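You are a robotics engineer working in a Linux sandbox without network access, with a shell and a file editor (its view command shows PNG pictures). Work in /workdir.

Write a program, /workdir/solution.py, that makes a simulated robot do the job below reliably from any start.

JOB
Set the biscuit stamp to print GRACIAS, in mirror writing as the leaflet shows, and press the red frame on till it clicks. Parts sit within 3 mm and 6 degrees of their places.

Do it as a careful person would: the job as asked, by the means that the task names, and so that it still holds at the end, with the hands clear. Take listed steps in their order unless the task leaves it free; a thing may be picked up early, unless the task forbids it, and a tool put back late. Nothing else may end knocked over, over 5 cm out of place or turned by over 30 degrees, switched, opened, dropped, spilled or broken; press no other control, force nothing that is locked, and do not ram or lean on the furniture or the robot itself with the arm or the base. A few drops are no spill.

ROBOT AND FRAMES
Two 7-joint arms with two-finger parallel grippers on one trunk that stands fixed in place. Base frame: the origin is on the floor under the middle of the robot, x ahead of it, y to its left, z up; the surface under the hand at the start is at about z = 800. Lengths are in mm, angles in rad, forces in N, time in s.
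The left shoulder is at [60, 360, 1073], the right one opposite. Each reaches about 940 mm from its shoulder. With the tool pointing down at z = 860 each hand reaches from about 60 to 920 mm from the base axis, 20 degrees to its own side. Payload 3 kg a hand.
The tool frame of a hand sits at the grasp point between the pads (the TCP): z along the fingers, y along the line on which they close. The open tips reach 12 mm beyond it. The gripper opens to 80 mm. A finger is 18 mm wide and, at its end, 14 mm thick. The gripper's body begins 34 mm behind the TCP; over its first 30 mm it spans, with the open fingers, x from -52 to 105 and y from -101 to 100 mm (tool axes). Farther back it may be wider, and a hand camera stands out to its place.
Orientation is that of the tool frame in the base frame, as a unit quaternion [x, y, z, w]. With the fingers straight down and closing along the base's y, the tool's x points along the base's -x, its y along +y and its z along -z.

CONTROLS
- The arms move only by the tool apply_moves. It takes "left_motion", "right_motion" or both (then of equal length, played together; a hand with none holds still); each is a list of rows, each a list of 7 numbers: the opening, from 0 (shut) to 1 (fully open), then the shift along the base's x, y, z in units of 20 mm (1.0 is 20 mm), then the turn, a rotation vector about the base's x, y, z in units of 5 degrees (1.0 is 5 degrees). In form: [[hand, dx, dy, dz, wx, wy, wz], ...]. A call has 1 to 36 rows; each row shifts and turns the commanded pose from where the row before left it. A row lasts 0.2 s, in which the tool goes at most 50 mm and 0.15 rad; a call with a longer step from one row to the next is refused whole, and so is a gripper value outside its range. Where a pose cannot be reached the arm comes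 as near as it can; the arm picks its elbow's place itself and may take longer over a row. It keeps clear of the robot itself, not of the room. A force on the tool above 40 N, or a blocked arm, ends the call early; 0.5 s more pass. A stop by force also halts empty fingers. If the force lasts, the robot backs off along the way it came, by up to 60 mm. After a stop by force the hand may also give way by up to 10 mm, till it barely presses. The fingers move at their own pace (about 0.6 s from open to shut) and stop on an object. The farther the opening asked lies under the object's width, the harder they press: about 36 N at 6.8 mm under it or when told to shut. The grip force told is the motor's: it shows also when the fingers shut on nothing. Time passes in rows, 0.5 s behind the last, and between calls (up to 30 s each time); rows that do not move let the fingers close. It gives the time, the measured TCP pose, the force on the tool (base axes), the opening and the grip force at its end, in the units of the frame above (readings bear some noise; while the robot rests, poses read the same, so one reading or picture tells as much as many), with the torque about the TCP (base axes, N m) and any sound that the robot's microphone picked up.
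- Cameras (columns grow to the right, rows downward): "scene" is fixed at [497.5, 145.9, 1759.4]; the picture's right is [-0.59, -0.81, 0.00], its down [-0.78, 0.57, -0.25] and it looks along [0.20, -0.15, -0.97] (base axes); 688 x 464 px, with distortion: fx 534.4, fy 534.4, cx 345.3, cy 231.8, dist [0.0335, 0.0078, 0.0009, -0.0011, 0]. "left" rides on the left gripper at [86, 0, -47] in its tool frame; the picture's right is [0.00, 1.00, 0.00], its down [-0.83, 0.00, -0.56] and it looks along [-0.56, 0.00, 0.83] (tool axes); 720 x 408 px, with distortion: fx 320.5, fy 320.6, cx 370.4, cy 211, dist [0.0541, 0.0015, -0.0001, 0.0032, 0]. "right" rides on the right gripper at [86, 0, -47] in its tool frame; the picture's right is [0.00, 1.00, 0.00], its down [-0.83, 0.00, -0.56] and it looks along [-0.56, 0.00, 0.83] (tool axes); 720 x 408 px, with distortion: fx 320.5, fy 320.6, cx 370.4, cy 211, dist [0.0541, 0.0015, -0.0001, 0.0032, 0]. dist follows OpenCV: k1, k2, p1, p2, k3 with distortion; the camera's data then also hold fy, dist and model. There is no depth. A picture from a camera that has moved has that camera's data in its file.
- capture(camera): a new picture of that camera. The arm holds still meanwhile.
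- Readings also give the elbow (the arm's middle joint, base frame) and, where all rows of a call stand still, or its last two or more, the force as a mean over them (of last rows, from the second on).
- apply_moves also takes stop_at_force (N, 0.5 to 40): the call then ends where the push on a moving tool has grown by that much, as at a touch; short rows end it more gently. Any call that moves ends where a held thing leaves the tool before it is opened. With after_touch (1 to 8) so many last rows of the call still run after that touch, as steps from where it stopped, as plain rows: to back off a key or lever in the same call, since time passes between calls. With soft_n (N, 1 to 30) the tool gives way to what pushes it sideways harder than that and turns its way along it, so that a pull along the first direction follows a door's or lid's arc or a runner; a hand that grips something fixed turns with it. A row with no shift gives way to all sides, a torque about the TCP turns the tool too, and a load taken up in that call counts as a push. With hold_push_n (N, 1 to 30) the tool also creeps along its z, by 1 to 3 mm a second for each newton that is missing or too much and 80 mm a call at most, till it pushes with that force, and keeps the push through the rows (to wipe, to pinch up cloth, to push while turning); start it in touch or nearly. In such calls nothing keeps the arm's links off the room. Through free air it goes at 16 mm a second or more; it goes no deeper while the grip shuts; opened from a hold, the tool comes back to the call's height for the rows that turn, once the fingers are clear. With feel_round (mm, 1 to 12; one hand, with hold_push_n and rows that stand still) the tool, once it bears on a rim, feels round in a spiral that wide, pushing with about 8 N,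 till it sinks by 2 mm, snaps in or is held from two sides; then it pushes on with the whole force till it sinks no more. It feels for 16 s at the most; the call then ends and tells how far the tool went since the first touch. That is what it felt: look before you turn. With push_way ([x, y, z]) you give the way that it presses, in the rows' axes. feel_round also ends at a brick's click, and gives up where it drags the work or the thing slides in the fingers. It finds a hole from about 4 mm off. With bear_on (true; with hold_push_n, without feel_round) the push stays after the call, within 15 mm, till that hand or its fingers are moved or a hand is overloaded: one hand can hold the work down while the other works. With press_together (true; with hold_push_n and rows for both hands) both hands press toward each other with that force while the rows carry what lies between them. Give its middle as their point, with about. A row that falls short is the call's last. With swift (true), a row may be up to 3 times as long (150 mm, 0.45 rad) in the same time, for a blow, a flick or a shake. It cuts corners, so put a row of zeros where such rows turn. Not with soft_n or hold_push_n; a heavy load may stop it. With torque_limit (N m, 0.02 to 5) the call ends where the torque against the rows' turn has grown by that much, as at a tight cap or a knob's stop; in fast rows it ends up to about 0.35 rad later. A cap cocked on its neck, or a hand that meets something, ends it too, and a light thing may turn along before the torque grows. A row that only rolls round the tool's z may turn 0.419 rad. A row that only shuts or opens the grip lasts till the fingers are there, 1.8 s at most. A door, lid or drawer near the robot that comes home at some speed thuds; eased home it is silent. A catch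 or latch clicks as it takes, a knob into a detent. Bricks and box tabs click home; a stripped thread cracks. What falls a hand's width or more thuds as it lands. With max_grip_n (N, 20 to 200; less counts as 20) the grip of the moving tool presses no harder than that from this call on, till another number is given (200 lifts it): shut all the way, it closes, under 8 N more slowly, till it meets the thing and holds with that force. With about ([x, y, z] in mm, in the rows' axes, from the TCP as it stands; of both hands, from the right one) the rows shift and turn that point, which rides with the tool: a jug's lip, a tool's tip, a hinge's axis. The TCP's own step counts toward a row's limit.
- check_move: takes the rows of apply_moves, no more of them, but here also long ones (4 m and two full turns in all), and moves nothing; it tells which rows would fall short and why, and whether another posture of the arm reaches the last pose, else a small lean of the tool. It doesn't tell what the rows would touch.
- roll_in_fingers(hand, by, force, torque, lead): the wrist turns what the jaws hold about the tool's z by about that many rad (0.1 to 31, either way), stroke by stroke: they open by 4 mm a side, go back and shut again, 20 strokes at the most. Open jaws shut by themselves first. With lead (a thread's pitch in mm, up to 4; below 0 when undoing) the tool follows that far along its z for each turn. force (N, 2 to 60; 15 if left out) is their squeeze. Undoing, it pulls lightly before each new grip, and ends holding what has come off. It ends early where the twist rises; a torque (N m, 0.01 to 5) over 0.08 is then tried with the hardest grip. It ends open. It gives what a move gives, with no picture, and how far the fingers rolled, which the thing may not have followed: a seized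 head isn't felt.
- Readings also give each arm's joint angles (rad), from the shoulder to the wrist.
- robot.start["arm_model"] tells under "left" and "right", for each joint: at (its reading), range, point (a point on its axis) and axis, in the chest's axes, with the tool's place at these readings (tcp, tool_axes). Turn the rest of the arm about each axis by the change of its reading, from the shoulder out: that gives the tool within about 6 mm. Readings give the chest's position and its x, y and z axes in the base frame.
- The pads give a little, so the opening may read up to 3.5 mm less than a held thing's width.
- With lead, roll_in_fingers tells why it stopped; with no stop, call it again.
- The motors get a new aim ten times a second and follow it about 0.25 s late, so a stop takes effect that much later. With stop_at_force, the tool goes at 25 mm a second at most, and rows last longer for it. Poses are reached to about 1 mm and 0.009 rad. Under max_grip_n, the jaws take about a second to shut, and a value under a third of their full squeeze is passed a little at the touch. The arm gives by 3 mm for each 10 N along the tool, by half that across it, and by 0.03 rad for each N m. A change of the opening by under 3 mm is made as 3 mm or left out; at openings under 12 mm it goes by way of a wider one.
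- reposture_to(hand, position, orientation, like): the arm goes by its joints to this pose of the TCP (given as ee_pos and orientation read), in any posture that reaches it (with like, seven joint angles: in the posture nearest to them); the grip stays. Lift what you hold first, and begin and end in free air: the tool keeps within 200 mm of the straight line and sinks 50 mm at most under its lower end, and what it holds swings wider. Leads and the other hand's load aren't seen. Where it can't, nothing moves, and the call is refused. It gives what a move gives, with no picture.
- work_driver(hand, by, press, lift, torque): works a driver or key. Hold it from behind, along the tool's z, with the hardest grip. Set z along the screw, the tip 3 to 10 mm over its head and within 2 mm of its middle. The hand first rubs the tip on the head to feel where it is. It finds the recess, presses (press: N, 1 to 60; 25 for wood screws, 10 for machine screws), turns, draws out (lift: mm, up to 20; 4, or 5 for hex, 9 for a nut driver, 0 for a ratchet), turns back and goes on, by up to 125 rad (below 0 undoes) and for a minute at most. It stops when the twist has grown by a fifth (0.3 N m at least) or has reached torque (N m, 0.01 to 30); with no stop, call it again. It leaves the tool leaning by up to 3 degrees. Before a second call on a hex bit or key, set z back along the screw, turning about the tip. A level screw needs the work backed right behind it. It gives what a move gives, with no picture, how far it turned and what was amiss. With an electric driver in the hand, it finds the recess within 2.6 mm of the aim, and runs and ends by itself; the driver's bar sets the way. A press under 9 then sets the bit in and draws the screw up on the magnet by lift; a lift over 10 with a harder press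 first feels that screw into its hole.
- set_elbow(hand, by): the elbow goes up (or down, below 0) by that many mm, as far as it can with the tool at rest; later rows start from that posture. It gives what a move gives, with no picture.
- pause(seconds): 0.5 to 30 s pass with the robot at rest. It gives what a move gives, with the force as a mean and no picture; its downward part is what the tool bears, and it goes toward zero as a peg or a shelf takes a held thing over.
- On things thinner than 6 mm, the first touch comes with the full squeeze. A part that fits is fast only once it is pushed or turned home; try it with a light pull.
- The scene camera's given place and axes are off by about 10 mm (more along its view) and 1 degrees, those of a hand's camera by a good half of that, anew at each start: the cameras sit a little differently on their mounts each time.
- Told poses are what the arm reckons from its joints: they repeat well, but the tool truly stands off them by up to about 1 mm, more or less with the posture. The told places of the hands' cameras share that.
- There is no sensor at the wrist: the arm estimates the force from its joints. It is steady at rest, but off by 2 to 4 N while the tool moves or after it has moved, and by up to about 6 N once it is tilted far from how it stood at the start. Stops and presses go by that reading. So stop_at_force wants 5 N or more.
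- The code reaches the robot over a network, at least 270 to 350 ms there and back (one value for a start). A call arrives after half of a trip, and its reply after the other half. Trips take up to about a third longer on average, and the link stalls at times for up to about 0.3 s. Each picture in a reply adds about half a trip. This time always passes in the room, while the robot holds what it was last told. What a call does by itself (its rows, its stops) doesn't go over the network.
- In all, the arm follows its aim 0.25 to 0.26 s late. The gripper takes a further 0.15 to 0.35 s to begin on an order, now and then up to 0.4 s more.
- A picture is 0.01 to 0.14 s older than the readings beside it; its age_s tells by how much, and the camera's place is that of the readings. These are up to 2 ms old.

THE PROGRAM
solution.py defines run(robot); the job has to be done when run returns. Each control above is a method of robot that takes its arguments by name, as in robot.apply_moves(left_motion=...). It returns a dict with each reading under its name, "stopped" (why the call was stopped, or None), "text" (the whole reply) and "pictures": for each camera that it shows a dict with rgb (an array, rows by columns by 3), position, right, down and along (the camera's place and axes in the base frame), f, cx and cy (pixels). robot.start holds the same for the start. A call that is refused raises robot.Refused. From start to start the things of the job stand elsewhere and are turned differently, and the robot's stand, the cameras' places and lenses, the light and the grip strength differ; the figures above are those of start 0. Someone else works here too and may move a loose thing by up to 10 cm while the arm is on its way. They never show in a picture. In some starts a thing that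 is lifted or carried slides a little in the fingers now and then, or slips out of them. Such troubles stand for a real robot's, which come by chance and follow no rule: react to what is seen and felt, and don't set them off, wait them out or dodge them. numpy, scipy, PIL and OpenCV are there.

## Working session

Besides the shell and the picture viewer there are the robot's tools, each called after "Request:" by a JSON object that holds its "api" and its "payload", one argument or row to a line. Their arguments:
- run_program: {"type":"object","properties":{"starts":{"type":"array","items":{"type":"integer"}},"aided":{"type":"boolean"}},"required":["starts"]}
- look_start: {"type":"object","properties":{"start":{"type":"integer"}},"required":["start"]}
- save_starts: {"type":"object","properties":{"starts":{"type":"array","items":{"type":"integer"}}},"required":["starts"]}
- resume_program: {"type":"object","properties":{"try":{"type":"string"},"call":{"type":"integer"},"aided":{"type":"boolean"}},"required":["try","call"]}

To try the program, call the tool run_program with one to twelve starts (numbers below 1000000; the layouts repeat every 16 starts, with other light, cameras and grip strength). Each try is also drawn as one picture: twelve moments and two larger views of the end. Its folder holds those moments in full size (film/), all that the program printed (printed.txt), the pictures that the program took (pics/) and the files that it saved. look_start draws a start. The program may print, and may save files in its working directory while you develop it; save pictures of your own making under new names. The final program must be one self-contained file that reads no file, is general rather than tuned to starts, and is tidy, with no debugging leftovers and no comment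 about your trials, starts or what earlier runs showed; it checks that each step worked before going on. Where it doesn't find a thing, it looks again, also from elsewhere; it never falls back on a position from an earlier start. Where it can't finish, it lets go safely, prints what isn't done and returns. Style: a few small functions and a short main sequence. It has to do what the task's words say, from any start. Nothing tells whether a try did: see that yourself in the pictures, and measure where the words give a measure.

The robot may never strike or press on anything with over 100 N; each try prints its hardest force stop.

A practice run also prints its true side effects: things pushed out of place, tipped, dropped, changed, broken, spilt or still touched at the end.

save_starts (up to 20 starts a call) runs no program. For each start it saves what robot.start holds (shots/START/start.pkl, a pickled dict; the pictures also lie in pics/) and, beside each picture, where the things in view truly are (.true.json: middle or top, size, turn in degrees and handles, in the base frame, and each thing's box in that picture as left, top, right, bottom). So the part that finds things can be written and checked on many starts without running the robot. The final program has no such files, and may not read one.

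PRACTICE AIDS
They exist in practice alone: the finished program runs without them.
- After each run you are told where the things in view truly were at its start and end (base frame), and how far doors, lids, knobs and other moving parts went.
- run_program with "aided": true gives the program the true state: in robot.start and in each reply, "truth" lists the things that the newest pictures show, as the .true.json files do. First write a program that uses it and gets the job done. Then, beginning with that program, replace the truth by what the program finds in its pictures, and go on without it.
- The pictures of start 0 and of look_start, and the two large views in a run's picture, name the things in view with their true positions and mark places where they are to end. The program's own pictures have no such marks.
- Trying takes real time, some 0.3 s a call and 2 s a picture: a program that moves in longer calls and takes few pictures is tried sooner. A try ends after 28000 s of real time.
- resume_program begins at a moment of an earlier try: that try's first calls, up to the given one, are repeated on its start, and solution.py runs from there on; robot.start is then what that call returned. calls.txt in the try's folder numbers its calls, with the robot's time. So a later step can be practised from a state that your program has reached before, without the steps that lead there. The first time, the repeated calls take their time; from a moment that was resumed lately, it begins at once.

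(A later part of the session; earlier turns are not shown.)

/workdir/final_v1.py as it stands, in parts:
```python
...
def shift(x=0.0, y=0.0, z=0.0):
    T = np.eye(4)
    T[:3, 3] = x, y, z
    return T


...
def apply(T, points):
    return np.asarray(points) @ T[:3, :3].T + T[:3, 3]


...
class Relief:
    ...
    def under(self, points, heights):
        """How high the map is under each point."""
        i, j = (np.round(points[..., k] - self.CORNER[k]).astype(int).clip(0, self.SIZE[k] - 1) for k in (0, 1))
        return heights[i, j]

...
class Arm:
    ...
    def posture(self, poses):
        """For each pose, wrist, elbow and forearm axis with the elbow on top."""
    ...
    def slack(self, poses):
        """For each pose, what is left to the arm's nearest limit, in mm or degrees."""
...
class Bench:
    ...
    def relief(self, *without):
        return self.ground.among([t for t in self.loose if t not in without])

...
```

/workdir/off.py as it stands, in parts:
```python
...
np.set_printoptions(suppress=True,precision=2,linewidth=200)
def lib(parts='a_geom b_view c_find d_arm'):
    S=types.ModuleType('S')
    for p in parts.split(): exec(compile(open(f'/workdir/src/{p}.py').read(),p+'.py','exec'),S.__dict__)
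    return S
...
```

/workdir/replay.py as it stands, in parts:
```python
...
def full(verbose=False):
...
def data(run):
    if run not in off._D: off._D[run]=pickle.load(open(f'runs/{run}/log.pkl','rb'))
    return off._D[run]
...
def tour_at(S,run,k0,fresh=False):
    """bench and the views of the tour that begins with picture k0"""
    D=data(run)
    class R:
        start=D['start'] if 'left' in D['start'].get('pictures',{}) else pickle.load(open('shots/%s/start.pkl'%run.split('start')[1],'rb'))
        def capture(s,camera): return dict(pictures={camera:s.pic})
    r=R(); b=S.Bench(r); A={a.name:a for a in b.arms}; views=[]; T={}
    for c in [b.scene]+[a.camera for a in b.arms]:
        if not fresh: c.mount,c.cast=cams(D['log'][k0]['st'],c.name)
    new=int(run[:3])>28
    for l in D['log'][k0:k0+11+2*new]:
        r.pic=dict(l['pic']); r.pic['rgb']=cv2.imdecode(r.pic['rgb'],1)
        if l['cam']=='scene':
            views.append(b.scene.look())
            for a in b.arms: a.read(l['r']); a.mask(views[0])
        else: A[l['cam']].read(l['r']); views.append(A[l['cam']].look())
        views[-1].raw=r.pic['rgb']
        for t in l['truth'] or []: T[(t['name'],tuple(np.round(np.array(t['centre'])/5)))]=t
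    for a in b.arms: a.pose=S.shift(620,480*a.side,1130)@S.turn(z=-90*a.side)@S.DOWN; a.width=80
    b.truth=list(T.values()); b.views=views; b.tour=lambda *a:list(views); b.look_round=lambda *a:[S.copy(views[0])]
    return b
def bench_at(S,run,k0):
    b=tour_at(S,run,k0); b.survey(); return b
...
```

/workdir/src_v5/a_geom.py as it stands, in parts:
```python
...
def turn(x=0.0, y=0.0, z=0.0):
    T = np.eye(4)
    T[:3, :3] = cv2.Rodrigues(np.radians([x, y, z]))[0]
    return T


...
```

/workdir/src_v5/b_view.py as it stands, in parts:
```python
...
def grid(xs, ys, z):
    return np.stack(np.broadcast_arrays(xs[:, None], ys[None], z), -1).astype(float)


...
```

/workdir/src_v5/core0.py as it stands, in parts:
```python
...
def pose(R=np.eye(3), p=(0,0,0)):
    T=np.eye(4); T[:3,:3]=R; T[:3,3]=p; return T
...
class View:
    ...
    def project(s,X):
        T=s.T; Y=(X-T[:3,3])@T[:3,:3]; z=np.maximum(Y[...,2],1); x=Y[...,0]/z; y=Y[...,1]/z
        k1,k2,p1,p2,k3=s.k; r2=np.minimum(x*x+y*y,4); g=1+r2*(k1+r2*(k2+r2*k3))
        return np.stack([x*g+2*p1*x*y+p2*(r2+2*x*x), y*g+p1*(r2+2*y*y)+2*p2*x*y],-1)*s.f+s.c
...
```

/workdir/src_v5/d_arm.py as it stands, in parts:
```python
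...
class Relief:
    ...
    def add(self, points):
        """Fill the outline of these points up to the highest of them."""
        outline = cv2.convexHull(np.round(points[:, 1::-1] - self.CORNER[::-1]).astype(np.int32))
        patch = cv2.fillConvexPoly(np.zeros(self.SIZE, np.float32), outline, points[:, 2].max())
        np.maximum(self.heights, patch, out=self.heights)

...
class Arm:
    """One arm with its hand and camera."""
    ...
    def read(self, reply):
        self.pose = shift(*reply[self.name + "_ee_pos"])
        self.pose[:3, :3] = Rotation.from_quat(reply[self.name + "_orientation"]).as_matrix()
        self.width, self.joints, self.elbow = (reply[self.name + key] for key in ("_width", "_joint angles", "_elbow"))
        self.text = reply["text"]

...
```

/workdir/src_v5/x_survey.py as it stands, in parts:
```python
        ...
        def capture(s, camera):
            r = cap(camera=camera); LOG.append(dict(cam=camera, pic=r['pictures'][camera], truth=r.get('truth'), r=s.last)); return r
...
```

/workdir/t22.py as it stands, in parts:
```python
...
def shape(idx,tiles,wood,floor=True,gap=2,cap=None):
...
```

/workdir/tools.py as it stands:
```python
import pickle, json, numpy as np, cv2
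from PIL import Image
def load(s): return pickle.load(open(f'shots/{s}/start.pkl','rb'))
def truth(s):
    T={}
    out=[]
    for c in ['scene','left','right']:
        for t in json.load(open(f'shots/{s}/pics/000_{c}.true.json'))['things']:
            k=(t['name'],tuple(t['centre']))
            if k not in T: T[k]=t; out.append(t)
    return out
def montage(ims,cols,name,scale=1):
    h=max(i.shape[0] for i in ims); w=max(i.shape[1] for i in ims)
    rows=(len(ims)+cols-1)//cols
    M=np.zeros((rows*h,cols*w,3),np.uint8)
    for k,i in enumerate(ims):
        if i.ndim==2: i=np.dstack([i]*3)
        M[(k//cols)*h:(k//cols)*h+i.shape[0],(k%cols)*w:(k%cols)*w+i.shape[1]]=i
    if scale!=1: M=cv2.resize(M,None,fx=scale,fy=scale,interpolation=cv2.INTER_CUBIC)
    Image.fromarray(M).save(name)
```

View /workdir/v/a.png

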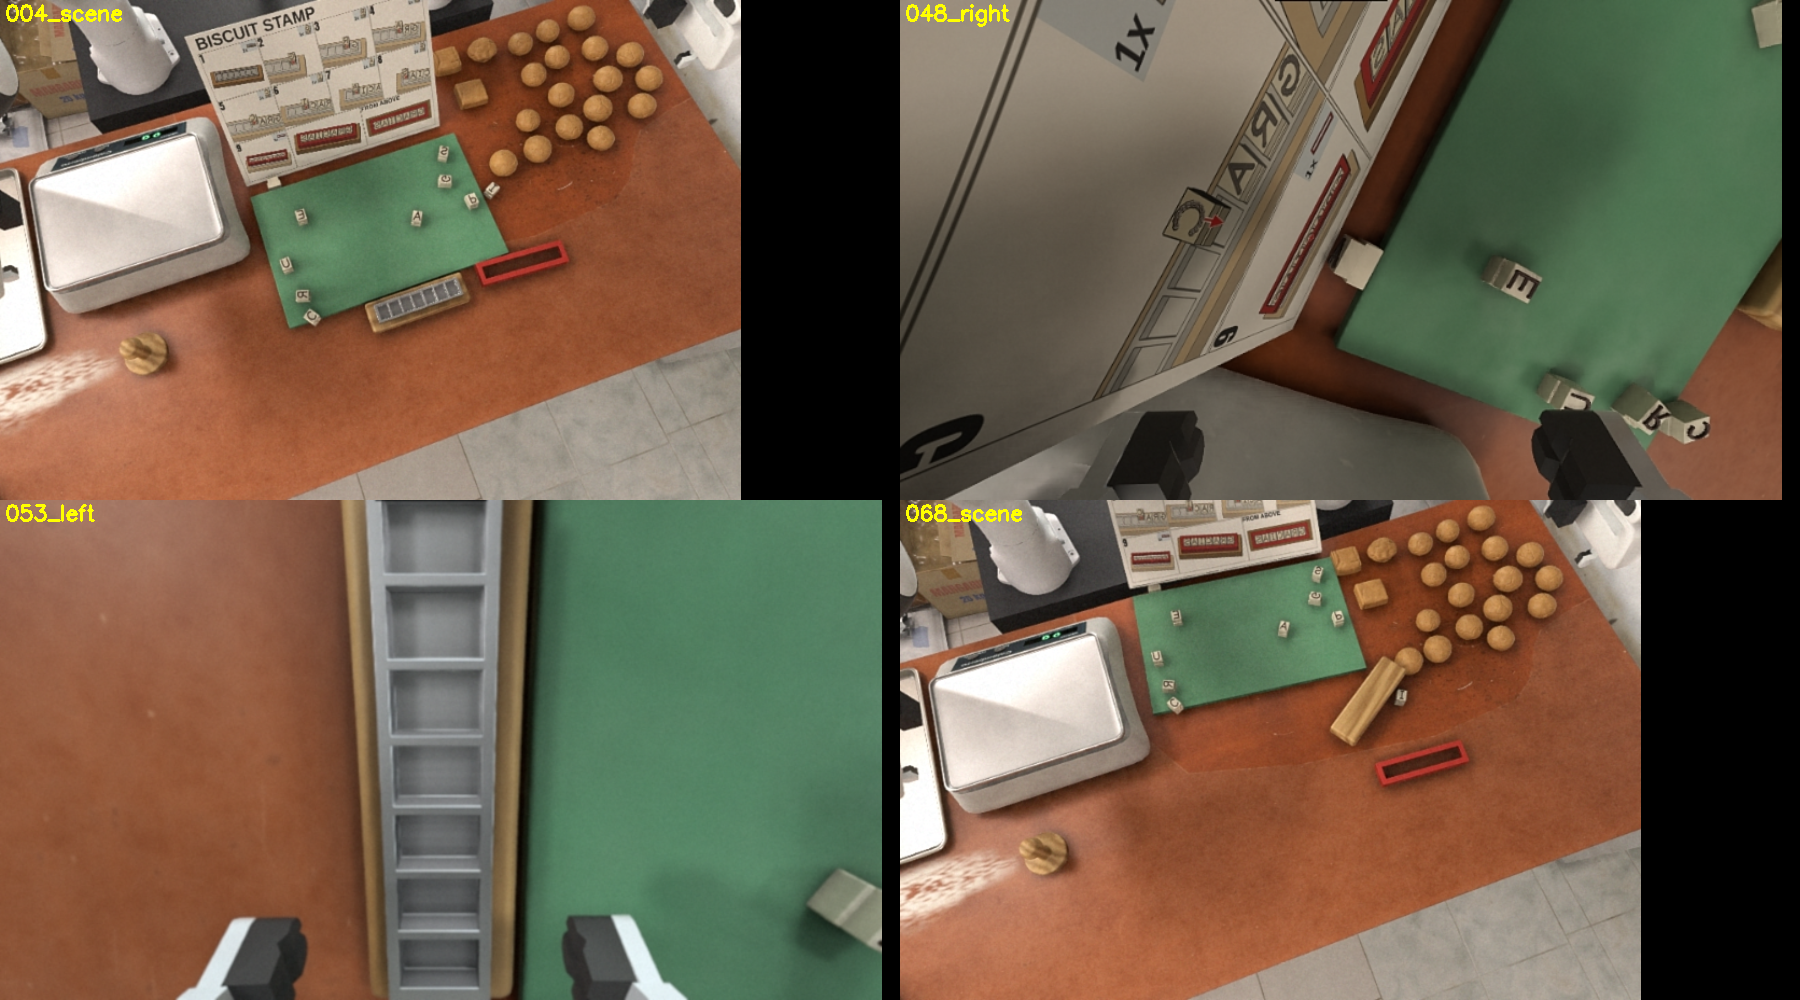

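```bash
cd /workdir; for r in 033_start205 035_start221 028_start29; do echo $r; grep -m1 -A7 "PLAN block" runs/$r/notes.txt | cut -c1-170; done; echo; grep -h "PLAN block" runs/0{2[5-9],3[0-5]}_*/notes.txt | cut -d' ' -f3- | sort | uniq -c | sort -k5 | cut -c1-100; cat src/x_try.py; cat mkx.sh; cat src/x_state.py
```

```text
033_start205
38/16 122s PLAN block left (56 68 1.80 True) 19.95 19.87 True
40/17 137s track block 0.80 [-0.3 -0.1 0.0 0.1 0.0 -0.0] 0.36
42/17 142s at True [0.5 -1.0 2.9 -0.2 -0.1 -0.3]
43/17 144s width 55.90 56
46/17 151s down True [0.2 0.1 -0.2 -0.1 -0.1 0.1]
49/18 153s track block 0.77 [-0.1 -0.2 -0.0 0.0 -0.0 0.0] 0.13
49/18 153s PLAN tile G right (22 34 0.00 True) 0.00 0.13 True
53/19 168s track tile G 0.64 [-0.1 -0.1 -0.0 0.0 0.0 -0.5] 0.01
035_start221
40/16 136s PLAN block left (56 68 1.80 True) 19.91 19.88 True
42/17 173s track block 0.78 [-0.3 0.2 0.0 -0.0 -0.0 -0.1] 0.59
44/17 178s at True [0.1 -0.3 -0.4 -0.1 0.1 0.1]
45/17 180s width 55.70 56
48/17 188s down True [0.1 -0.1 0.3 0.1 0.0 0.2]
51/18 190s track block 0.72 [0.3 -0.0 -0.0 0.1 -0.1 -0.2] 0.24
51/18 190s PLAN tile G right (22 34 0.00 True) 0.00 0.24 True
54/19 203s track tile G 0.79 [-0.1 -0.4 0.0 -0.0 -0.0 -0.5] 0.01
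028_start29

      1 PLAN block right (56 68 0.00 True) 0.09 0.10 True
      1 PLAN block right (56 68 0.00 True) 0.10 0.05 True
      1 PLAN block left (56 68 0.00 True) 0.23 0.30 True
      1 PLAN block right (56 68 0.00 True) 0.24 0.10 True
      1 PLAN block left (56 68 0.00 True) 0.31 0.15 True
      1 PLAN block left (56 68 0.00 True) 0.35 0.23 True
      1 PLAN block right (56 68 0.00 True) 0.48 0.06 True
      1 PLAN block left (56 68 0.00 True) 10.05 10.11 True
      1 PLAN block right (56 68 0.00 True) 10.11 10.06 True
      1 PLAN block right (56 68 0.00 True) 20.07 19.99 True
      1 PLAN block left (56 68 0.00 True) 4.66 9.96 True
      1 PLAN block left (56 68 0.00 True) 4.70 9.75 True
      1 PLAN block left (56 68 1.80 True) 19.91 19.88 True
      1 PLAN block left (56 68 1.80 True) 19.95 19.87 True


def run(robot):
    bench = Bench(robot)
    bench.survey()
    for tile in bench.tiles():
        if tile.letter not in ("U", "P", "E") and not np.isfinite(merits(bench.arms, [tile.pose], GRASPS[TILE], bench.relief(tile)).max()):
            attempt(drag, bench, tile)
            for arm in bench.arms: arm.rise()
cd /workdir; cat src/a_geom.py src/b_view.py src/c_find.py src/d_arm.py src/e_plan.py src/f_job.py ${1:-src/x_try.py} src/z_dev.py > solution.py; python3 -c "import solution"


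import pickle
def restore_bench(robot, run, k):
    D = pickle.load(open('/workdir/runs/%s/log.pkl' % run, 'rb')); st = D['log'][k]['st']
    now, robot.start = robot.start, D['start']
    b = Bench(robot)
    shapes = {342: BLOCK, 430: FRAME, 'block': BLOCK, 'frame': FRAME}
    b.things = [Thing(shapes.get(n, TILE), p, le) for n, p, le in st['things']]
    b.block = b.things[0]; b.frame = [t for t in b.things if t.shape is FRAME][0]
    b.board, b.leaflet = Thing(BOARD, st['fixed'][0]), Thing(LEAFLET, st['fixed'][1])
    b.ground = bare_relief(b.board, b.leaflet, Relief())
    for i in range(7):
        for t in b.things:
            if t.shape is TILE and norm(t.place - slot(b.block, i)[:3, 3]) < 5: b.slots[i] = t
    for c in [a.camera for a in b.arms] + [b.scene]: c.mount, c.cast = st['cams'][c.name]
    for a in b.arms:
        a.read(now); a.aim, a.settled, a.opening = a.pose, 0, a.width
        _, a.hold, i = st['arms'][a.name]
        if i is not None:
            a.load, a.opening = b.things[i], 0
            w = 44 if a.load.shape is FRAME else 22
            a.grasp = Grasp(inv(a.hold), w, w + 12, 0, True)
    return b
```

```bash
cd /workdir; cat > solution.py <<'EOF'
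def run(robot):
    print(robot.start["text"][:900])
    for c in ("scene", "left", "right"):
        robot.capture(camera=c)
EOF
```

```text
(no output)
```

Request:
{"api": "resume_program", "payload": {
  "try": "038_start317",
  "call": 43,
  "aided": true
}}

```text
start 317: the program ran to its end; ended at 151 s after 3 calls; force stops 0; side effects: ls block is still touched; picture: runs/039_start317/film.png
truly, at the start (base frame, mm): stamp block middle [813.0, 38.0, 819.0], turned -90.0 degrees; letter g tile middle [603.0, 177.0, 824.0], turned -23.0 degrees; letter r tile middle [733.0, -158.0, 824.0], turned 163.0 degrees; letter a tile middle [658.0, 96.0, 824.0], turned 62.0 degrees; letter c tile middle [776.0, -154.0, 824.0], turned -55.0 degrees; letter i tile middle [648.0, 261.0, 812.0], turned 28.0 degrees; letter a tile middle [485.0, -146.0, 809.0], turned 105.0 degrees; letter s tile middle [544.0, 197.0, 824.0], turned 60.0 degrees; stamp frame middle [807.0, 252.0, 810.0], turned -93.0 degrees; letter p tile middle [660.0, 210.0, 824.0], turned -88.0 degrees; dough ball middle [603.0, 305.0, 820.0]; letter e tile middle [580.0, -115.0, 824.0], turned 89.0 degrees; small green board middle [640.0, 20.0, 806.0], turned 90.0 degrees; stamp leaflet middle [375.0, 10.0, 933.0], turned 90.0 degrees; weighing scale middle [462.0, -400.0, 858.0], turned -90.0 degrees; letter u tile middle [665.0, -170.0, 824.0], turned 92.0 degrees
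truly, at the end (base frame, mm): stamp block middle [814.0, 42.0, 851.0], turned -90.0 degrees; letter g tile middle [603.0, 177.0, 824.0], turned -23.0 degrees; letter r tile middle [733.0, -158.0, 824.0], turned 163.0 degrees; letter a tile middle [658.0, 96.0, 824.0], turned 62.0 degrees; letter c tile middle [776.0, -154.0, 824.0], turned -55.0 degrees; letter i tile middle [648.0, 261.0, 812.0], turned 28.0 degrees; letter a tile middle [485.0, -146.0, 809.0], turned 105.0 degrees; letter s tile middle [544.0, 197.0, 824.0], turned 60.0 degrees; stamp frame middle [807.0, 252.0, 810.0], turned -93.0 degrees; small green board middle [640.0, 20.0, 806.0], turned 90.0 degrees; letter p tile middle [660.0, 210.0, 824.0], turned -88.0 degrees; letter u tile middle [665.0, -170.0, 824.0], turned 92.0 degrees; letter e tile middle [580.0, -115.0, 824.0], turned 89.0 degrees; dough ball middle [603.0, 305.0, 820.0]; weighing scale middle [462.0, -400.0, 858.0], turned -90.0 degrees; wooden biscuit press middle [735.0, -455.0, 843.0], turned -90.0 degrees
truly, parts that move: scale tare key slides from 0 (shut) to 2 (open) mm: -0 at the start, -0 to -0 on the way, -0 at the end
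clock: 149.5
left_ee_pos: [813.3, 74.8, 877.2]
left_orientation: [-0.693, 0.699, -0.125, -0.12]
left_force: [0.1, 1.0, -5.8]
left_moment: [0.12, 0.22, 0.1]
left_width: 55.4
left_grip_force: 35.4
left_joint angles: [0.489, 1.077, -0.358, 0.96, 0.726, 1.119, 1.569]
left_elbow: [352.1, 238.0, 1154.9]
right_ee_pos: [620.2, -480.1, 1130.2]
right_orientation: [-0.706, 0.708, 0.001, 0.001]
right_force: [1.7, 0.3, 1.5]
right_moment: [-0.35, 0.18, -0.17]
right_width: 80.0
right_grip_force: 0.1
right_joint angles: [0.07, 0.042, -0.286, 1.864, 0.016, 1.237, -1.789]
right_elbow: [154.0, -377.1, 1385.0]
left joints allow a turn about the tool's z of: [5.585, -0.524]
the left upper arm leant on something, up to 18 N
chest position: [0.1, 0.2, 1072.8]
chest axes: [[1.0, 0.0, -0.0001], [0.0, 1.0, 0.0], [0.0001, 0.0, 1.0]]
```

Request:
{"api": "resume_program", "payload": {
  "try": "038_start317",
  "call": 44,
  "aided": true
}}

```text
start 317: the program ran to its end; ended at 154 s after 3 calls; force stops 0; side effects: ls block is still touched; stamp leaflet is still touched; picture: runs/040_start317/film.png
truly, at the start (base frame, mm): stamp block middle [813.0, 38.0, 819.0], turned -90.0 degrees; letter g tile middle [603.0, 177.0, 824.0], turned -23.0 degrees; letter r tile middle [733.0, -158.0, 824.0], turned 163.0 degrees; letter a tile middle [658.0, 96.0, 824.0], turned 62.0 degrees; letter c tile middle [776.0, -154.0, 824.0], turned -55.0 degrees; letter i tile middle [648.0, 261.0, 812.0], turned 28.0 degrees; letter a tile middle [485.0, -146.0, 809.0], turned 105.0 degrees; letter s tile middle [544.0, 197.0, 824.0], turned 60.0 degrees; stamp frame middle [807.0, 252.0, 810.0], turned -93.0 degrees; letter p tile middle [660.0, 210.0, 824.0],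 turned -88.0 degrees; dough ball middle [603.0, 305.0, 820.0]; letter e tile middle [580.0, -115.0, 824.0], turned 89.0 degrees; small green board middle [640.0, 20.0, 806.0], turned 90.0 degrees; stamp leaflet middle [375.0, 10.0, 933.0], turned 90.0 degrees; weighing scale middle [462.0, -400.0, 858.0], turned -90.0 degrees; letter u tile middle [665.0, -170.0, 824.0], turned 92.0 degrees
truly, at the end (base frame, mm): stamp block middle [584.0, 44.0, 848.0], turned -86.0 degrees; letter g tile middle [403.0, 190.0, 824.0], turned -29.0 degrees; letter r tile middle [496.0, -157.0, 824.0], turned 157.0 degrees; letter a tile middle [449.0, 103.0, 824.0], turned 55.0 degrees; letter c tile middle [539.0, -157.0, 824.0], turned -61.0 degrees; letter i tile middle [648.0, 261.0, 812.0], turned 28.0 degrees; letter a tile middle [253.0, -122.0, 809.0], turned 176.0 degrees; letter s tile middle [347.0, 217.0, 824.0], turned 53.0 degrees; stamp frame middle [807.0, 252.0, 810.0], turned -93.0 degrees; small green board middle [422.0, 30.0, 806.0], turned 84.0 degrees; letter p tile middle [464.0, 217.0, 824.0], turned -94.0 degrees; dough ball middle [603.0, 305.0, 820.0]; dough block middle [425.0, 309.0, 811.0]; letter u tile middle [428.0, -161.0, 824.0], turned 87.0 degrees; letter e tile middle [349.0, -98.0, 824.0], turned 83.0 degrees; dough ball middle [597.0, 383.0, 820.0]
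clock: 152.1
left_ee_pos: [581.8, 78.5, 877.0]
left_orientation: [0.699, -0.693, 0.127, 0.122]
left_force: [2.2, 2.7, -1.7]
left_moment: [-0.26, -0.09, 0.42]
left_width: 55.7
left_grip_force: 36.8
left_joint angles: [0.78, 0.398, -0.326, 2.126, 0.813, 0.613, 1.398]
left_elbow: [217.1, 242.0, 1333.9]
right_ee_pos: [620.3, -480.0, 1130.2]
right_orientation: [-0.706, 0.708, 0.001, 0.001]
right_force: [0.5, 1.1, -0.1]
right_moment: [-0.32, 0.07, -0.11]
right_width: 80.0
right_grip_force: 0.1
right_joint angles: [0.07, 0.042, -0.286, 1.864, 0.016, 1.237, -1.789]
right_elbow: [154.0, -377.1, 1385.0]
left joints allow a turn about the tool's z of: [6.283, -0.698]
chest position: [0.1, 0.2, 1072.8]
chest axes: [[1.0, 0.0001, -0.0002], [-0.0001, 1.0, 0.0], [0.0002, 0.0, 1.0]]
```

```bash
cd /workdir; ls runs/039_start317/pics runs/040_start317/pics | grep png | tr '\n' ' '; rm -f v/a.png; python3 - <<'EOF'
import cv2, numpy as np, glob
ims=[]
for r in ('039','040'):
  for c in ('scene','left','right'):
    f=sorted(glob.glob('/workdir/runs/%s_start317/pics/*_%s.png'%(r,c)))[-1]
    im=cv2.imread(f); im=np.pad(im,((0,464-im.shape[0]),(0,720-im.shape[1]),(0,0))); cv2.putText(im,r+c,(5,20),0,.7,(0,255,255),2); ims.append(im)
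cv2.imwrite('/workdir/v/a.png',np.concatenate([np.concatenate(ims[i:i+3],1) for i in (0,3)]))
EOF
python3 - <<'EOF'
import pickle, glob, re, collections
C=collections.Counter()
for f in sorted(glob.glob('/workdir/runs/0[23]*/log.pkl')):
    try: D=pickle.load(open(f,'rb'))
    except Exception as e: continue
    seen=set()
    for k,l in enumerate(D['log']):
        r=l.get('r')
        if not r or r['clock'] in seen: continue
        seen.add(r['clock'])
        for line in r['text'].split('\n'):
            if not re.match(r'(clock|left_|right_|chest|left joints|right joints|stopped)',line):
                C[re.sub(r'[-\d.]+','#',line)[:110]]+=1
                if 'leant' in line: print(f.split('/')[3],k,r['clock'],line,r['left_elbow'],r['right_elbow'])
for k,v in C.most_common(): print(v,k)
EOF
```

```text
060_scene.png 061_left.png 062_right.png 061_scene.png 062_left.png 063_right.png 021_start7 99 1002.7 the right forearm leant on something, up to 6 N [153.9, 379.1, 1385.1] [214.0, -254.1, 1341.1]
034_start214 33 319.5 the left forearm leant on something, up to 6 N [154.0, 345.9, 1385.0] [154.0, -377.8, 1385.1]
42 stops so far: #, the hardest at # N
1 the right forearm leant on something, up to # N
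1 the left forearm leant on something, up to # N
```

View /workdir/v/a.png

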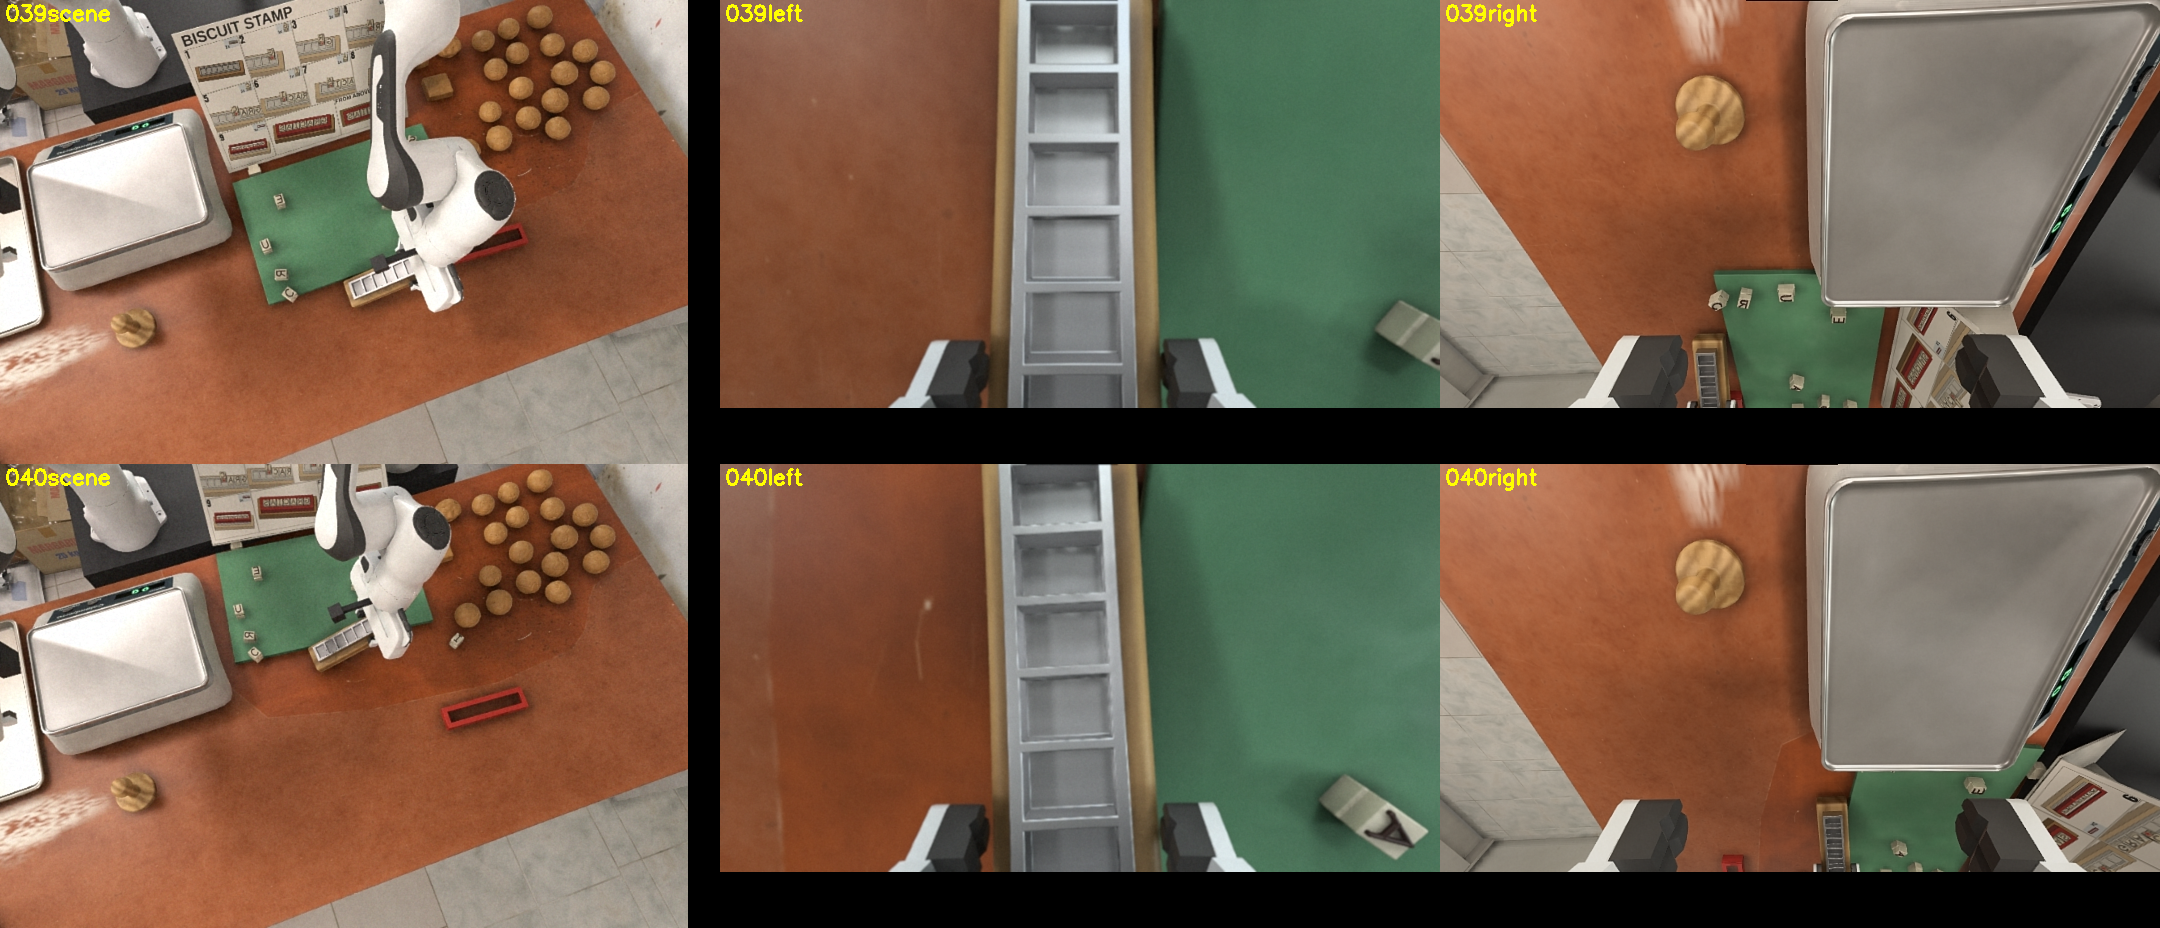

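```bash
cd /workdir; cp final_v1.py solution.py; export OMP_NUM_THREADS=1 OPENBLAS_NUM_THREADS=1
cat > t70.py <<'EOF'
from replay import *
S=full()
b=bench_at(S,'035_start221',0)
a=b.arms[0]
from scipy.spatial.transform import Rotation
T=S.shift(813.3,74.8,877.2); T[:3,:3]=Rotation.from_quat([-0.693,0.699,-0.125,-0.12]).as_matrix()
rel=b.relief(b.block)
for dz in (0,-45,45,90):
    P=(S.shift(z=dz)@T)[None]
    w,e,f=a.posture(P); links=np.r_[np.linspace(w,e,9),np.linspace(e,a.shoulder,7)[1:4]][:,:,None]+S.JOINT
    print(dz,'wrist',w.round(),'elbow',e.round(),'slack',a.slack(P).round(1),'links',(links[...,2]-rel.under(links,rel.wide)).min((1,2)).round())
print(S.apply(b.leaflet.pose,[(210,163,0),(-210,163,0)]).round())
m=data('035_start221')['start']['arm_model']['left']; print({k:np.round(v,2).tolist() for k,v in m.items()})
EOF
python3 t70.py
```

```text
Traceback (most recent call last):
  File "/workdir/t70.py", line 3, in <module>
    b=bench_at(S,'035_start221',0)
  File "/workdir/replay.py", line 39, in bench_at
    b=tour_at(S,run,k0); b.survey(); return b
                         ~~~~~~~~^^
  File "f_job.py", line 100, in survey
  File "f_job.py", line 137, in search
  File "f_job.py", line 20, in look_round
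  File "d_arm.py", line 250, in go
  File "d_arm.py", line 213, in follow
AttributeError: 'R' object has no attribute 'apply_moves'
```

```bash
cd /workdir; export OMP_NUM_THREADS=1 OPENBLAS_NUM_THREADS=1; sed -i 's/b.look_round=lambda \*a:\[S.copy(views\[0\])\]/S.look_round=lambda *a:[S.copy(views[0])]/' replay.py; grep -l "b.look_round\|\.look_round" *.py; python3 t70.py
```

```text
replay.py
0 wrist [[ 725.  155. 1068.]] elbow [[ 360.  267. 1162.]] slack [6.9] links [175. 187. 198. 210. 202. 208. 163. 114.  69.  31. 132. 117.]
-45 wrist [[ 725.  153. 1023.]] elbow [[ 366.  265. 1138.]] slack [6.3] links [131. 145. 159. 173. 168. 183. 137.  94.  51.  11. 116. 105.]
45 wrist [[ 725.  157. 1112.]] elbow [[ 355.  270. 1180.]] slack [5.4] links [219. 228. 236. 245. 233. 233. 181. 130.  78.  46. 145. 127.]
90 wrist [[ 725.  159. 1156.]] elbow [[ 351.  272. 1193.]] slack [3.8] links [263. 268. 272. 277. 262. 254. 198. 143.  87.  56. 153. 133.]
[[ 273.  220. 1061.]
 [ 273. -200. 1061.]]Traceback (most recent call last):
  File "/workdir/t70.py", line 13, in <module>
    m=data('035_start221')['start']['arm_model']['left']; print({k:np.round(v,2).tolist() for k,v in m.items()})
                                                                   ~~~~~~~~^^^^^
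    return _wrapfunc(a, 'round', decimals=decimals, out=out)
    return _wrapit(obj, method, *args, **kwds)
    result = getattr(arr, method)(*args, **kwds)
numpy._core._exceptions._UFuncOutputCastingError: Cannot cast ufunc 'multiply' output from dtype('float64') to dtype('bool') with casting rule 'same_kind'
```

```bash
cd /workdir; export OMP_NUM_THREADS=1 OPENBLAS_NUM_THREADS=1; cat > t71.py <<'EOF'
from replay import *
import glob
S=full(); rows=[]; strays=[]
for f in sorted(glob.glob('runs/03[3-5]*/log.pkl')):
    D=pickle.load(open(f,'rb'))
    class R: start=D['start']
    arms={n:S.Arm(R,n) for n in ('left','right')}
    for k,l in enumerate(D['log']):
        if l['cam']=='scene' or not l['st']['fixed'] or not l['r']: continue
        lf=l['st']['fixed'][1]; edge=S.apply(lf,np.c_[np.linspace(-210,210,85),np.full(85,163),np.zeros(85)])
        a=arms[l['cam']]; a.read(l['r']); w,e,_=a.posture(a.pose[None]); E=np.array(a.elbow)
        def d(p,q): return np.linalg.norm(np.linspace(p,q,40)[:,None]-edge,axis=2).min()
        rows.append((min(d(a.shoulder,E),d(E,w[0])),d(a.shoulder,E),d(E,w[0]),min(d(a.shoulder,e[0]),d(e[0],w[0])),a.joints[2]*a.side,np.linalg.norm(E-e[0]),f[5:17],k,a.name,a.pose[:3,3].round().tolist()))
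rows.sort(key=lambda r:r[0])
print(len(rows))
for r in rows[:25]: print('real %.0f (upper %.0f fore %.0f) model %.0f j3*side %.2f off %.0f'%r[:6],*r[6:])
print(np.percentile([r[4] for r in rows],(1,10,30,50,70,90,99)).round(2), np.percentile([r[5] for r in rows],(10,50,90,99)).round())
EOF
python3 t71.py
```

```text
1375
real 80 (upper 80 fore 178) model 77 j3*side 0.30 off 27 033_start203 42 left [791.0, 86.0, 899.0]
real 82 (upper 82 fore 180) model 80 j3*side 0.13 off 13 033_start203 47 left [790.0, 64.0, 900.0]
real 82 (upper 82 fore 180) model 80 j3*side 0.14 off 13 033_start203 48 left [791.0, 65.0, 900.0]
real 83 (upper 83 fore 181) model 79 j3*side 0.30 off 28 033_start203 43 left [790.0, 87.0, 899.0]
real 83 (upper 83 fore 181) model 81 j3*side 0.12 off 11 033_start203 45 left [791.0, 65.0, 900.0]
real 83 (upper 83 fore 181) model 80 j3*side 0.14 off 14 033_start203 49 left [790.0, 64.0, 899.0]
real 84 (upper 84 fore 181) model 81 j3*side 0.12 off 13 033_start203 46 left [791.0, 66.0, 901.0]
real 84 (upper 84 fore 181) model 82 j3*side 0.12 off 12 035_start219 65 left [789.0, 65.0, 898.0]
real 84 (upper 84 fore 181) model 82 j3*side 0.12 off 12 035_start219 64 left [788.0, 65.0, 900.0]
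real 85 (upper 85 fore 182) model 85 j3*side 0.00 off 0 035_start219 18 left [790.0, 130.0, 868.0]
real 86 (upper 86 fore 181) model 91 j3*side -0.25 off 27 035_start219 42 left [789.0, 131.0, 898.0]
real 88 (upper 88 fore 184) model 93 j3*side -0.23 off 26 035_start219 41 left [789.0, 131.0, 900.0]
real 88 (upper 88 fore 186) model 85 j3*side 0.16 off 16 035_start219 59 left [789.0, 108.0, 899.0]
real 90 (upper 90 fore 125) model 103 j3*side -0.27 off 24 033_start205 17 left [813.0, 75.0, 875.0]
real 90 (upper 90 fore 187) model 85 j3*side 0.30 off 30 033_start203 39 left [791.0, 108.0, 899.0]
real 90 (upper 90 fore 187) model 87 j3*side 0.16 off 17 035_start219 58 left [788.0, 109.0, 899.0]
real 91 (upper 91 fore 188) model 87 j3*side 0.21 off 24 033_start203 18 left [790.0, 129.0, 868.0]
real 91 (upper 91 fore 187) model 91 j3*side 0.03 off 3 035_start219 68 left [789.0, 132.0, 888.0]
real 92 (upper 92 fore 188) model 94 j3*side -0.12 off 14 035_start219 61 left [790.0, 88.0, 901.0]
real 92 (upper 92 fore 189) model 87 j3*side 0.31 off 32 033_start203 40 left [791.0, 111.0, 901.0]
real 92 (upper 92 fore 189) model 91 j3*side 0.07 off 7 033_start203 52 left [790.0, 130.0, 894.0]
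real 92 (upper 92 fore 186) model 109 j3*side -0.53 off 64 035_start219 32 left [789.0, 174.0, 903.0]
real 93 (upper 93 fore 190) model 97 j3*side -0.17 off 19 035_start219 37 left [789.0, 152.0, 903.0]
real 93 (upper 93 fore 189) model 96 j3*side -0.12 off 13 035_start219 62 left [790.0, 90.0, 907.0]
real 93 (upper 93 fore 187) model 109 j3*side -0.51 off 62 035_start219 30 left [789.0, 175.0, 900.0]
[-0.58 -0.29 -0.12 -0.03  0.1   0.28  0.55] [ 2. 13. 37. 85.]
```

```bash
cd /workdir; export OMP_NUM_THREADS=1 OPENBLAS_NUM_THREADS=1; rm -f v/a.png; python3 - <<'EOF'
import cv2, numpy as np, glob, json
from off import *
S=lib('a_geom b_view')
# block close-ups from tries where its true yaw is known: (run, true start pose)
ims=[]
for run,(x,y,z,yaw) in {'036_start308':(720,-20,831,-90),'038_start318':(624,-41,831,102),'038_start315':(728,105,831,-82),'037_start311':(630,70,831,90)}.items():
    T=S.shift(x,y,z)@S.turn(z=yaw); row=[]; cand=[]
    for f in sorted(glob.glob('runs/%s/pics/*.png'%run))[3:16]:
        if 'scene' in f: continue
        p=json.load(open(f[:-3]+'json')); p['rgb']=cv2.imread(f)
        class C: mount=np.eye(4); cast=S.USUAL
        v=S.View(C,p); e=S.apply(S.inv(T),v.pose[:3,3]); cand.append((e/np.linalg.norm(e),v,p['rgb']))
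    for way in ((0,-1,0),(0,1,0),(1,0,0),(-1,0,0)):
        e,v,im=max(cand,key=lambda c:c[0]@way)
        uv=v.project(S.apply(T,S.grid(np.arange(-115,115,.5),np.arange(55,-55,-.5),10))).astype(np.float32)
        w=cv2.remap(im,uv.transpose(1,0,2).copy(),None,cv2.INTER_CUBIC); cv2.putText(w,run[-3:]+str(way),(5,15),0,.5,(0,255,255)); row.append(w)
    ims.append(np.concatenate(row,1))
cv2.imwrite('v/a.png',np.concatenate(ims))
EOF
```

```text
(no output)
```

View /workdir/v/a.png

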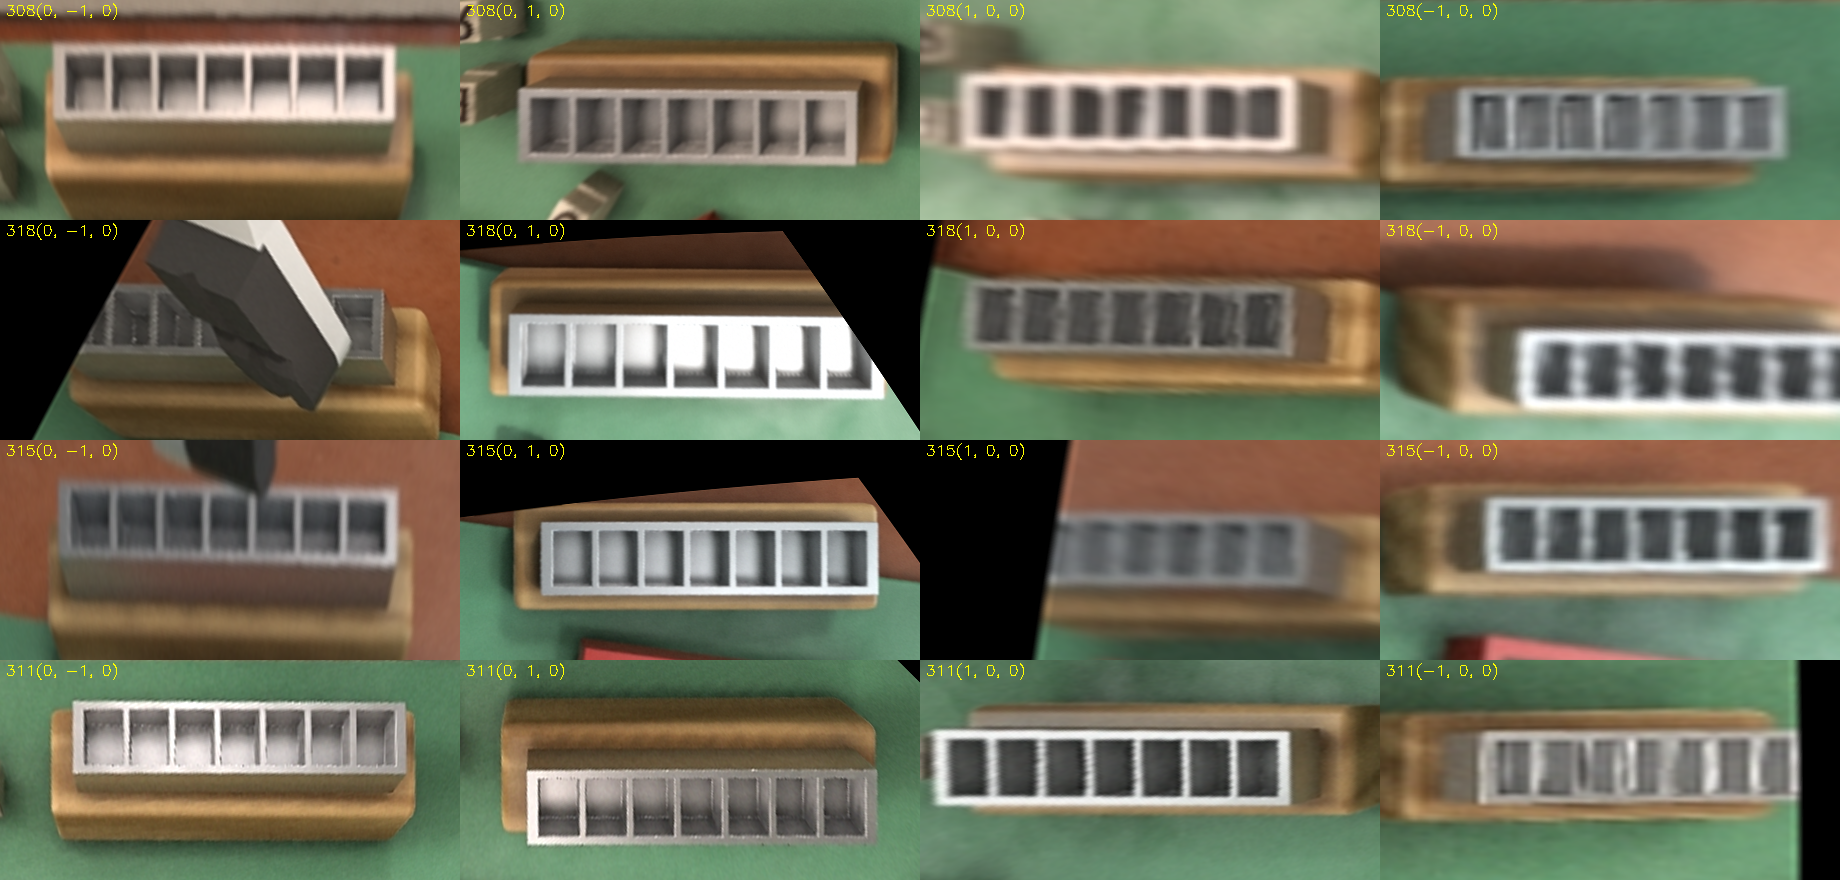

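```bash
cd /workdir; rm -f v/a.png; python3 - <<'EOF'
import cv2, numpy as np, glob
fs=sorted(glob.glob('/workdir/runs/038_start319/pics/*.png'))[3:]
sc=[i for i,f in enumerate(fs) if 'scene' in f]; print([fs[i][-13:] for i in sc], len(fs))
def L(f):
    im=cv2.imread(f); im=cv2.resize(im,(int(im.shape[1]*300/im.shape[0]),300)); im=np.pad(im,((0,0),(0,530-im.shape[1]),(0,0))); cv2.putText(im,f[-13:-4],(5,20),0,.6,(0,255,255),2); return im
rows=[np.concatenate([L(fs[a]),L(fs[b-1]),L(fs[b])],1) for a,b in zip(sc,sc[1:])]
cv2.imwrite('/workdir/v/a.png',np.concatenate(rows))
EOF
```

```text
['004_scene.png', '086_scene.png'] 59
```

View /workdir/v/a.png

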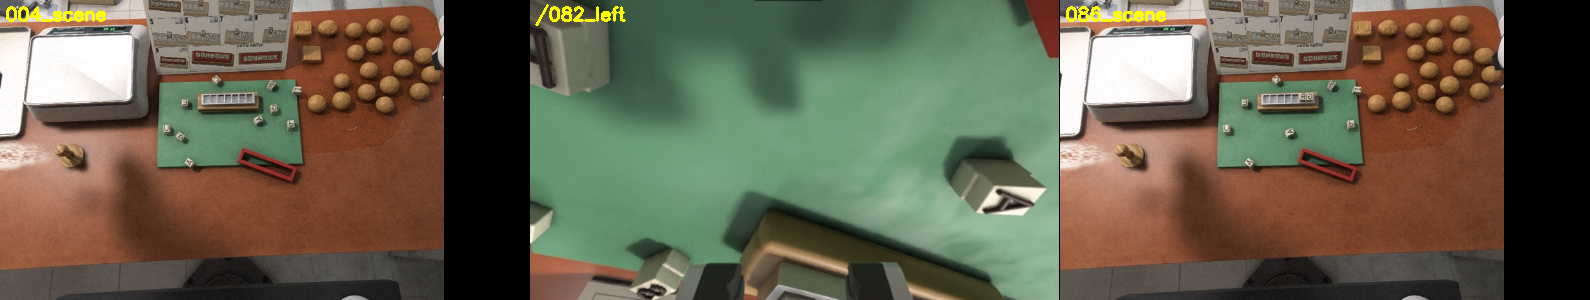

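```bash
cd /workdir; rm -f v/a.png; tail -32 runs/038_start319/calls.txt | tr '\n' ';'; python3 - <<'EOF'
import cv2, numpy as np, glob
fs=sorted(glob.glob('/workdir/runs/038_start319/pics/*.png'))[-6:]
def L(f):
    im=cv2.imread(f); cv2.putText(im,f[-13:-4],(5,20),0,.6,(0,255,255),2); return im
cv2.imwrite('/workdir/v/a.png',np.concatenate([np.concatenate([L(f) for f in fs[i:i+3]],1) for i in (0,3)]))
EOF
grep -h "track frame" runs/03[3-5]*/notes.txt | awk '{print $5}' | sort -n | head -12 | tr '\n' ' '; for r in runs/03[3-5]*; do grep -A1 "PRESS.*True" $r/notes.txt | cut -d' ' -f3- | tr '\n' ' '; echo; done
```

```text
200 457.9 s apply_moves;201 459.2 s apply_moves;202 460.7 s apply_moves;203 461.0 s capture;204 466.2 s apply_moves;205 466.6 s capture;206 471.9 s apply_moves;207 476.4 s apply_moves;208 476.8 s capture;209 478.5 s apply_moves;210 481.1 s apply_moves;211 483.1 s apply_moves;212 484.5 s apply_moves;213 486.8 s apply_moves;214 487.1 s capture;215 489.5 s apply_moves;216 491.1 s apply_moves;217 492.5 s apply_moves;218 495.8 s apply_moves;219 499.9 s apply_moves;220 502.2 s apply_moves;221 503.6 s apply_moves;222 507.8 s apply_moves;223 509.3 s reposture_to;224 509.6 s capture;225 511.5 s apply_moves;226 512.6 s reposture_to;227 512.9 s capture;228 514.8 s apply_moves;229 515.8 s reposture_to;230 516.1 s capture;231 521.0 s apply_moves;0.48 0.51 0.55 0.56 0.58 0.59 0.60 0.61 0.61 0.63 0.63 0.67 PRESS 30 True [-0.3 -0.8 -1.1 0.6 -0.3 0.1] track frame 0.60 [1.4 0.3 0.0 0.0 -0.0 0.0] 0.08 
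PRESS 34 True [0.3 -0.3 -0.9 -0.0 -0.5 -0.1] track frame 0.58 [2.1 0.0 -0.0 -0.0 -0.0 -0.2] 0.47 
PRESS 30 True [0.6 -0.8 -1.8 -0.1 -0.7 0.0] track frame 0.81 [-4.7 -1.0 -0.0 -0.0 0.0 0.1] 0.29 
PRESS 30 True [0.7 0.7 -1.5 0.0 -0.2 0.1] track frame 0.55 [1.3 2.3 -0.0 -0.0 0.0 0.2] 0.26 
PRESS 30 True [1.2 0.7 -1.3 0.7 0.6 0.1] track frame 0.69 [1.1 -0.1 -0.0 0.0 -0.0 -0.1] 0.72 
PRESS 30 True [-0.3 -0.4 -1.4 -0.1 -0.6 -0.0] track frame 0.61 [0.7 -0.9 -0.0 -0.0 0.0 -0.1] 0.09 
PRESS 30 True [0.8 0.1 -1.5 0.0 -0.3 -0.2] track frame 0.75 [2.0 0.8 -0.0 -0.0 -0.0 0.2] 0.14 
PRESS 34 True [3.2 -1.3 -0.4 -0.2 -1.3 0.1] track frame 0.80 [3.2 -1.1 -0.0 -0.0 -0.0 0.2] 0.14 
PRESS 30 True [1.2 -1.2 -0.8 0.1 -0.4 -0.1] track frame 0.56 [0.4 -0.7 -0.0 -0.0 -0.0 0.0] 0.31 
PRESS 34 True [1.5 0.6 -1.2 -0.1 -0.6 -0.1] track frame 0.81 [2.5 0.3 -0.0 0.0 0.1 0.0] 0.78 
PRESS 30 True [0.0 -0.7 -0.7 0.2 -0.5 -0.2] track frame 0.71 [0.3 -0.6 -0.0 -0.1 0.0 -0.5] 0.22 

PRESS 30 True [0.2 0.3 -1.3 0.2 0.5 -0.1] track frame 0.63 [6.3 -0.3 -0.0 0.0 0.0 0.3] 0.25 

PRESS 34 True [3.4 1.5 -0.7 0.3 -0.9 -0.3] track frame 0.67 [-2.4 1.0 -0.0 -0.0 -0.0 -0.5] 0.30 
PRESS 34 True [1.2 0.6 -1.1 -0.1 -0.4 -0.1] track frame 0.80 [3.9 0.3 -0.0 0.0 -0.1 0.0] 0.56 
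PRESS 30 True [0.4 -0.0 -0.9 -0.2 -0.1 -0.0] track frame 0.76 [4.1 0.0 -0.0 0.0 -0.0 -0.1] 0.20 
PRESS 30 True [0.7 -0.3 -1.5 -0.3 1.2 -0.1] track frame 0.48 [2.1 -1.4 -0.0 0.0 -0.0 0.2] 0.44 
PRESS 30 True [0.8 -0.1 -0.5 0.2 -1.3 -0.3] track frame 0.81 [3.9 1.0 0.0 0.0 -0.0 -0.2] 0.41 
PRESS 30 True [0.8 -0.3 -1.3 0.1 0.6 -0.0] track frame 0.59 [0.6 0.1 -0.0 -0.0 -0.0 0.0] 0.05 grep: runs/034_start220/notes.txt: No such file or directory
```

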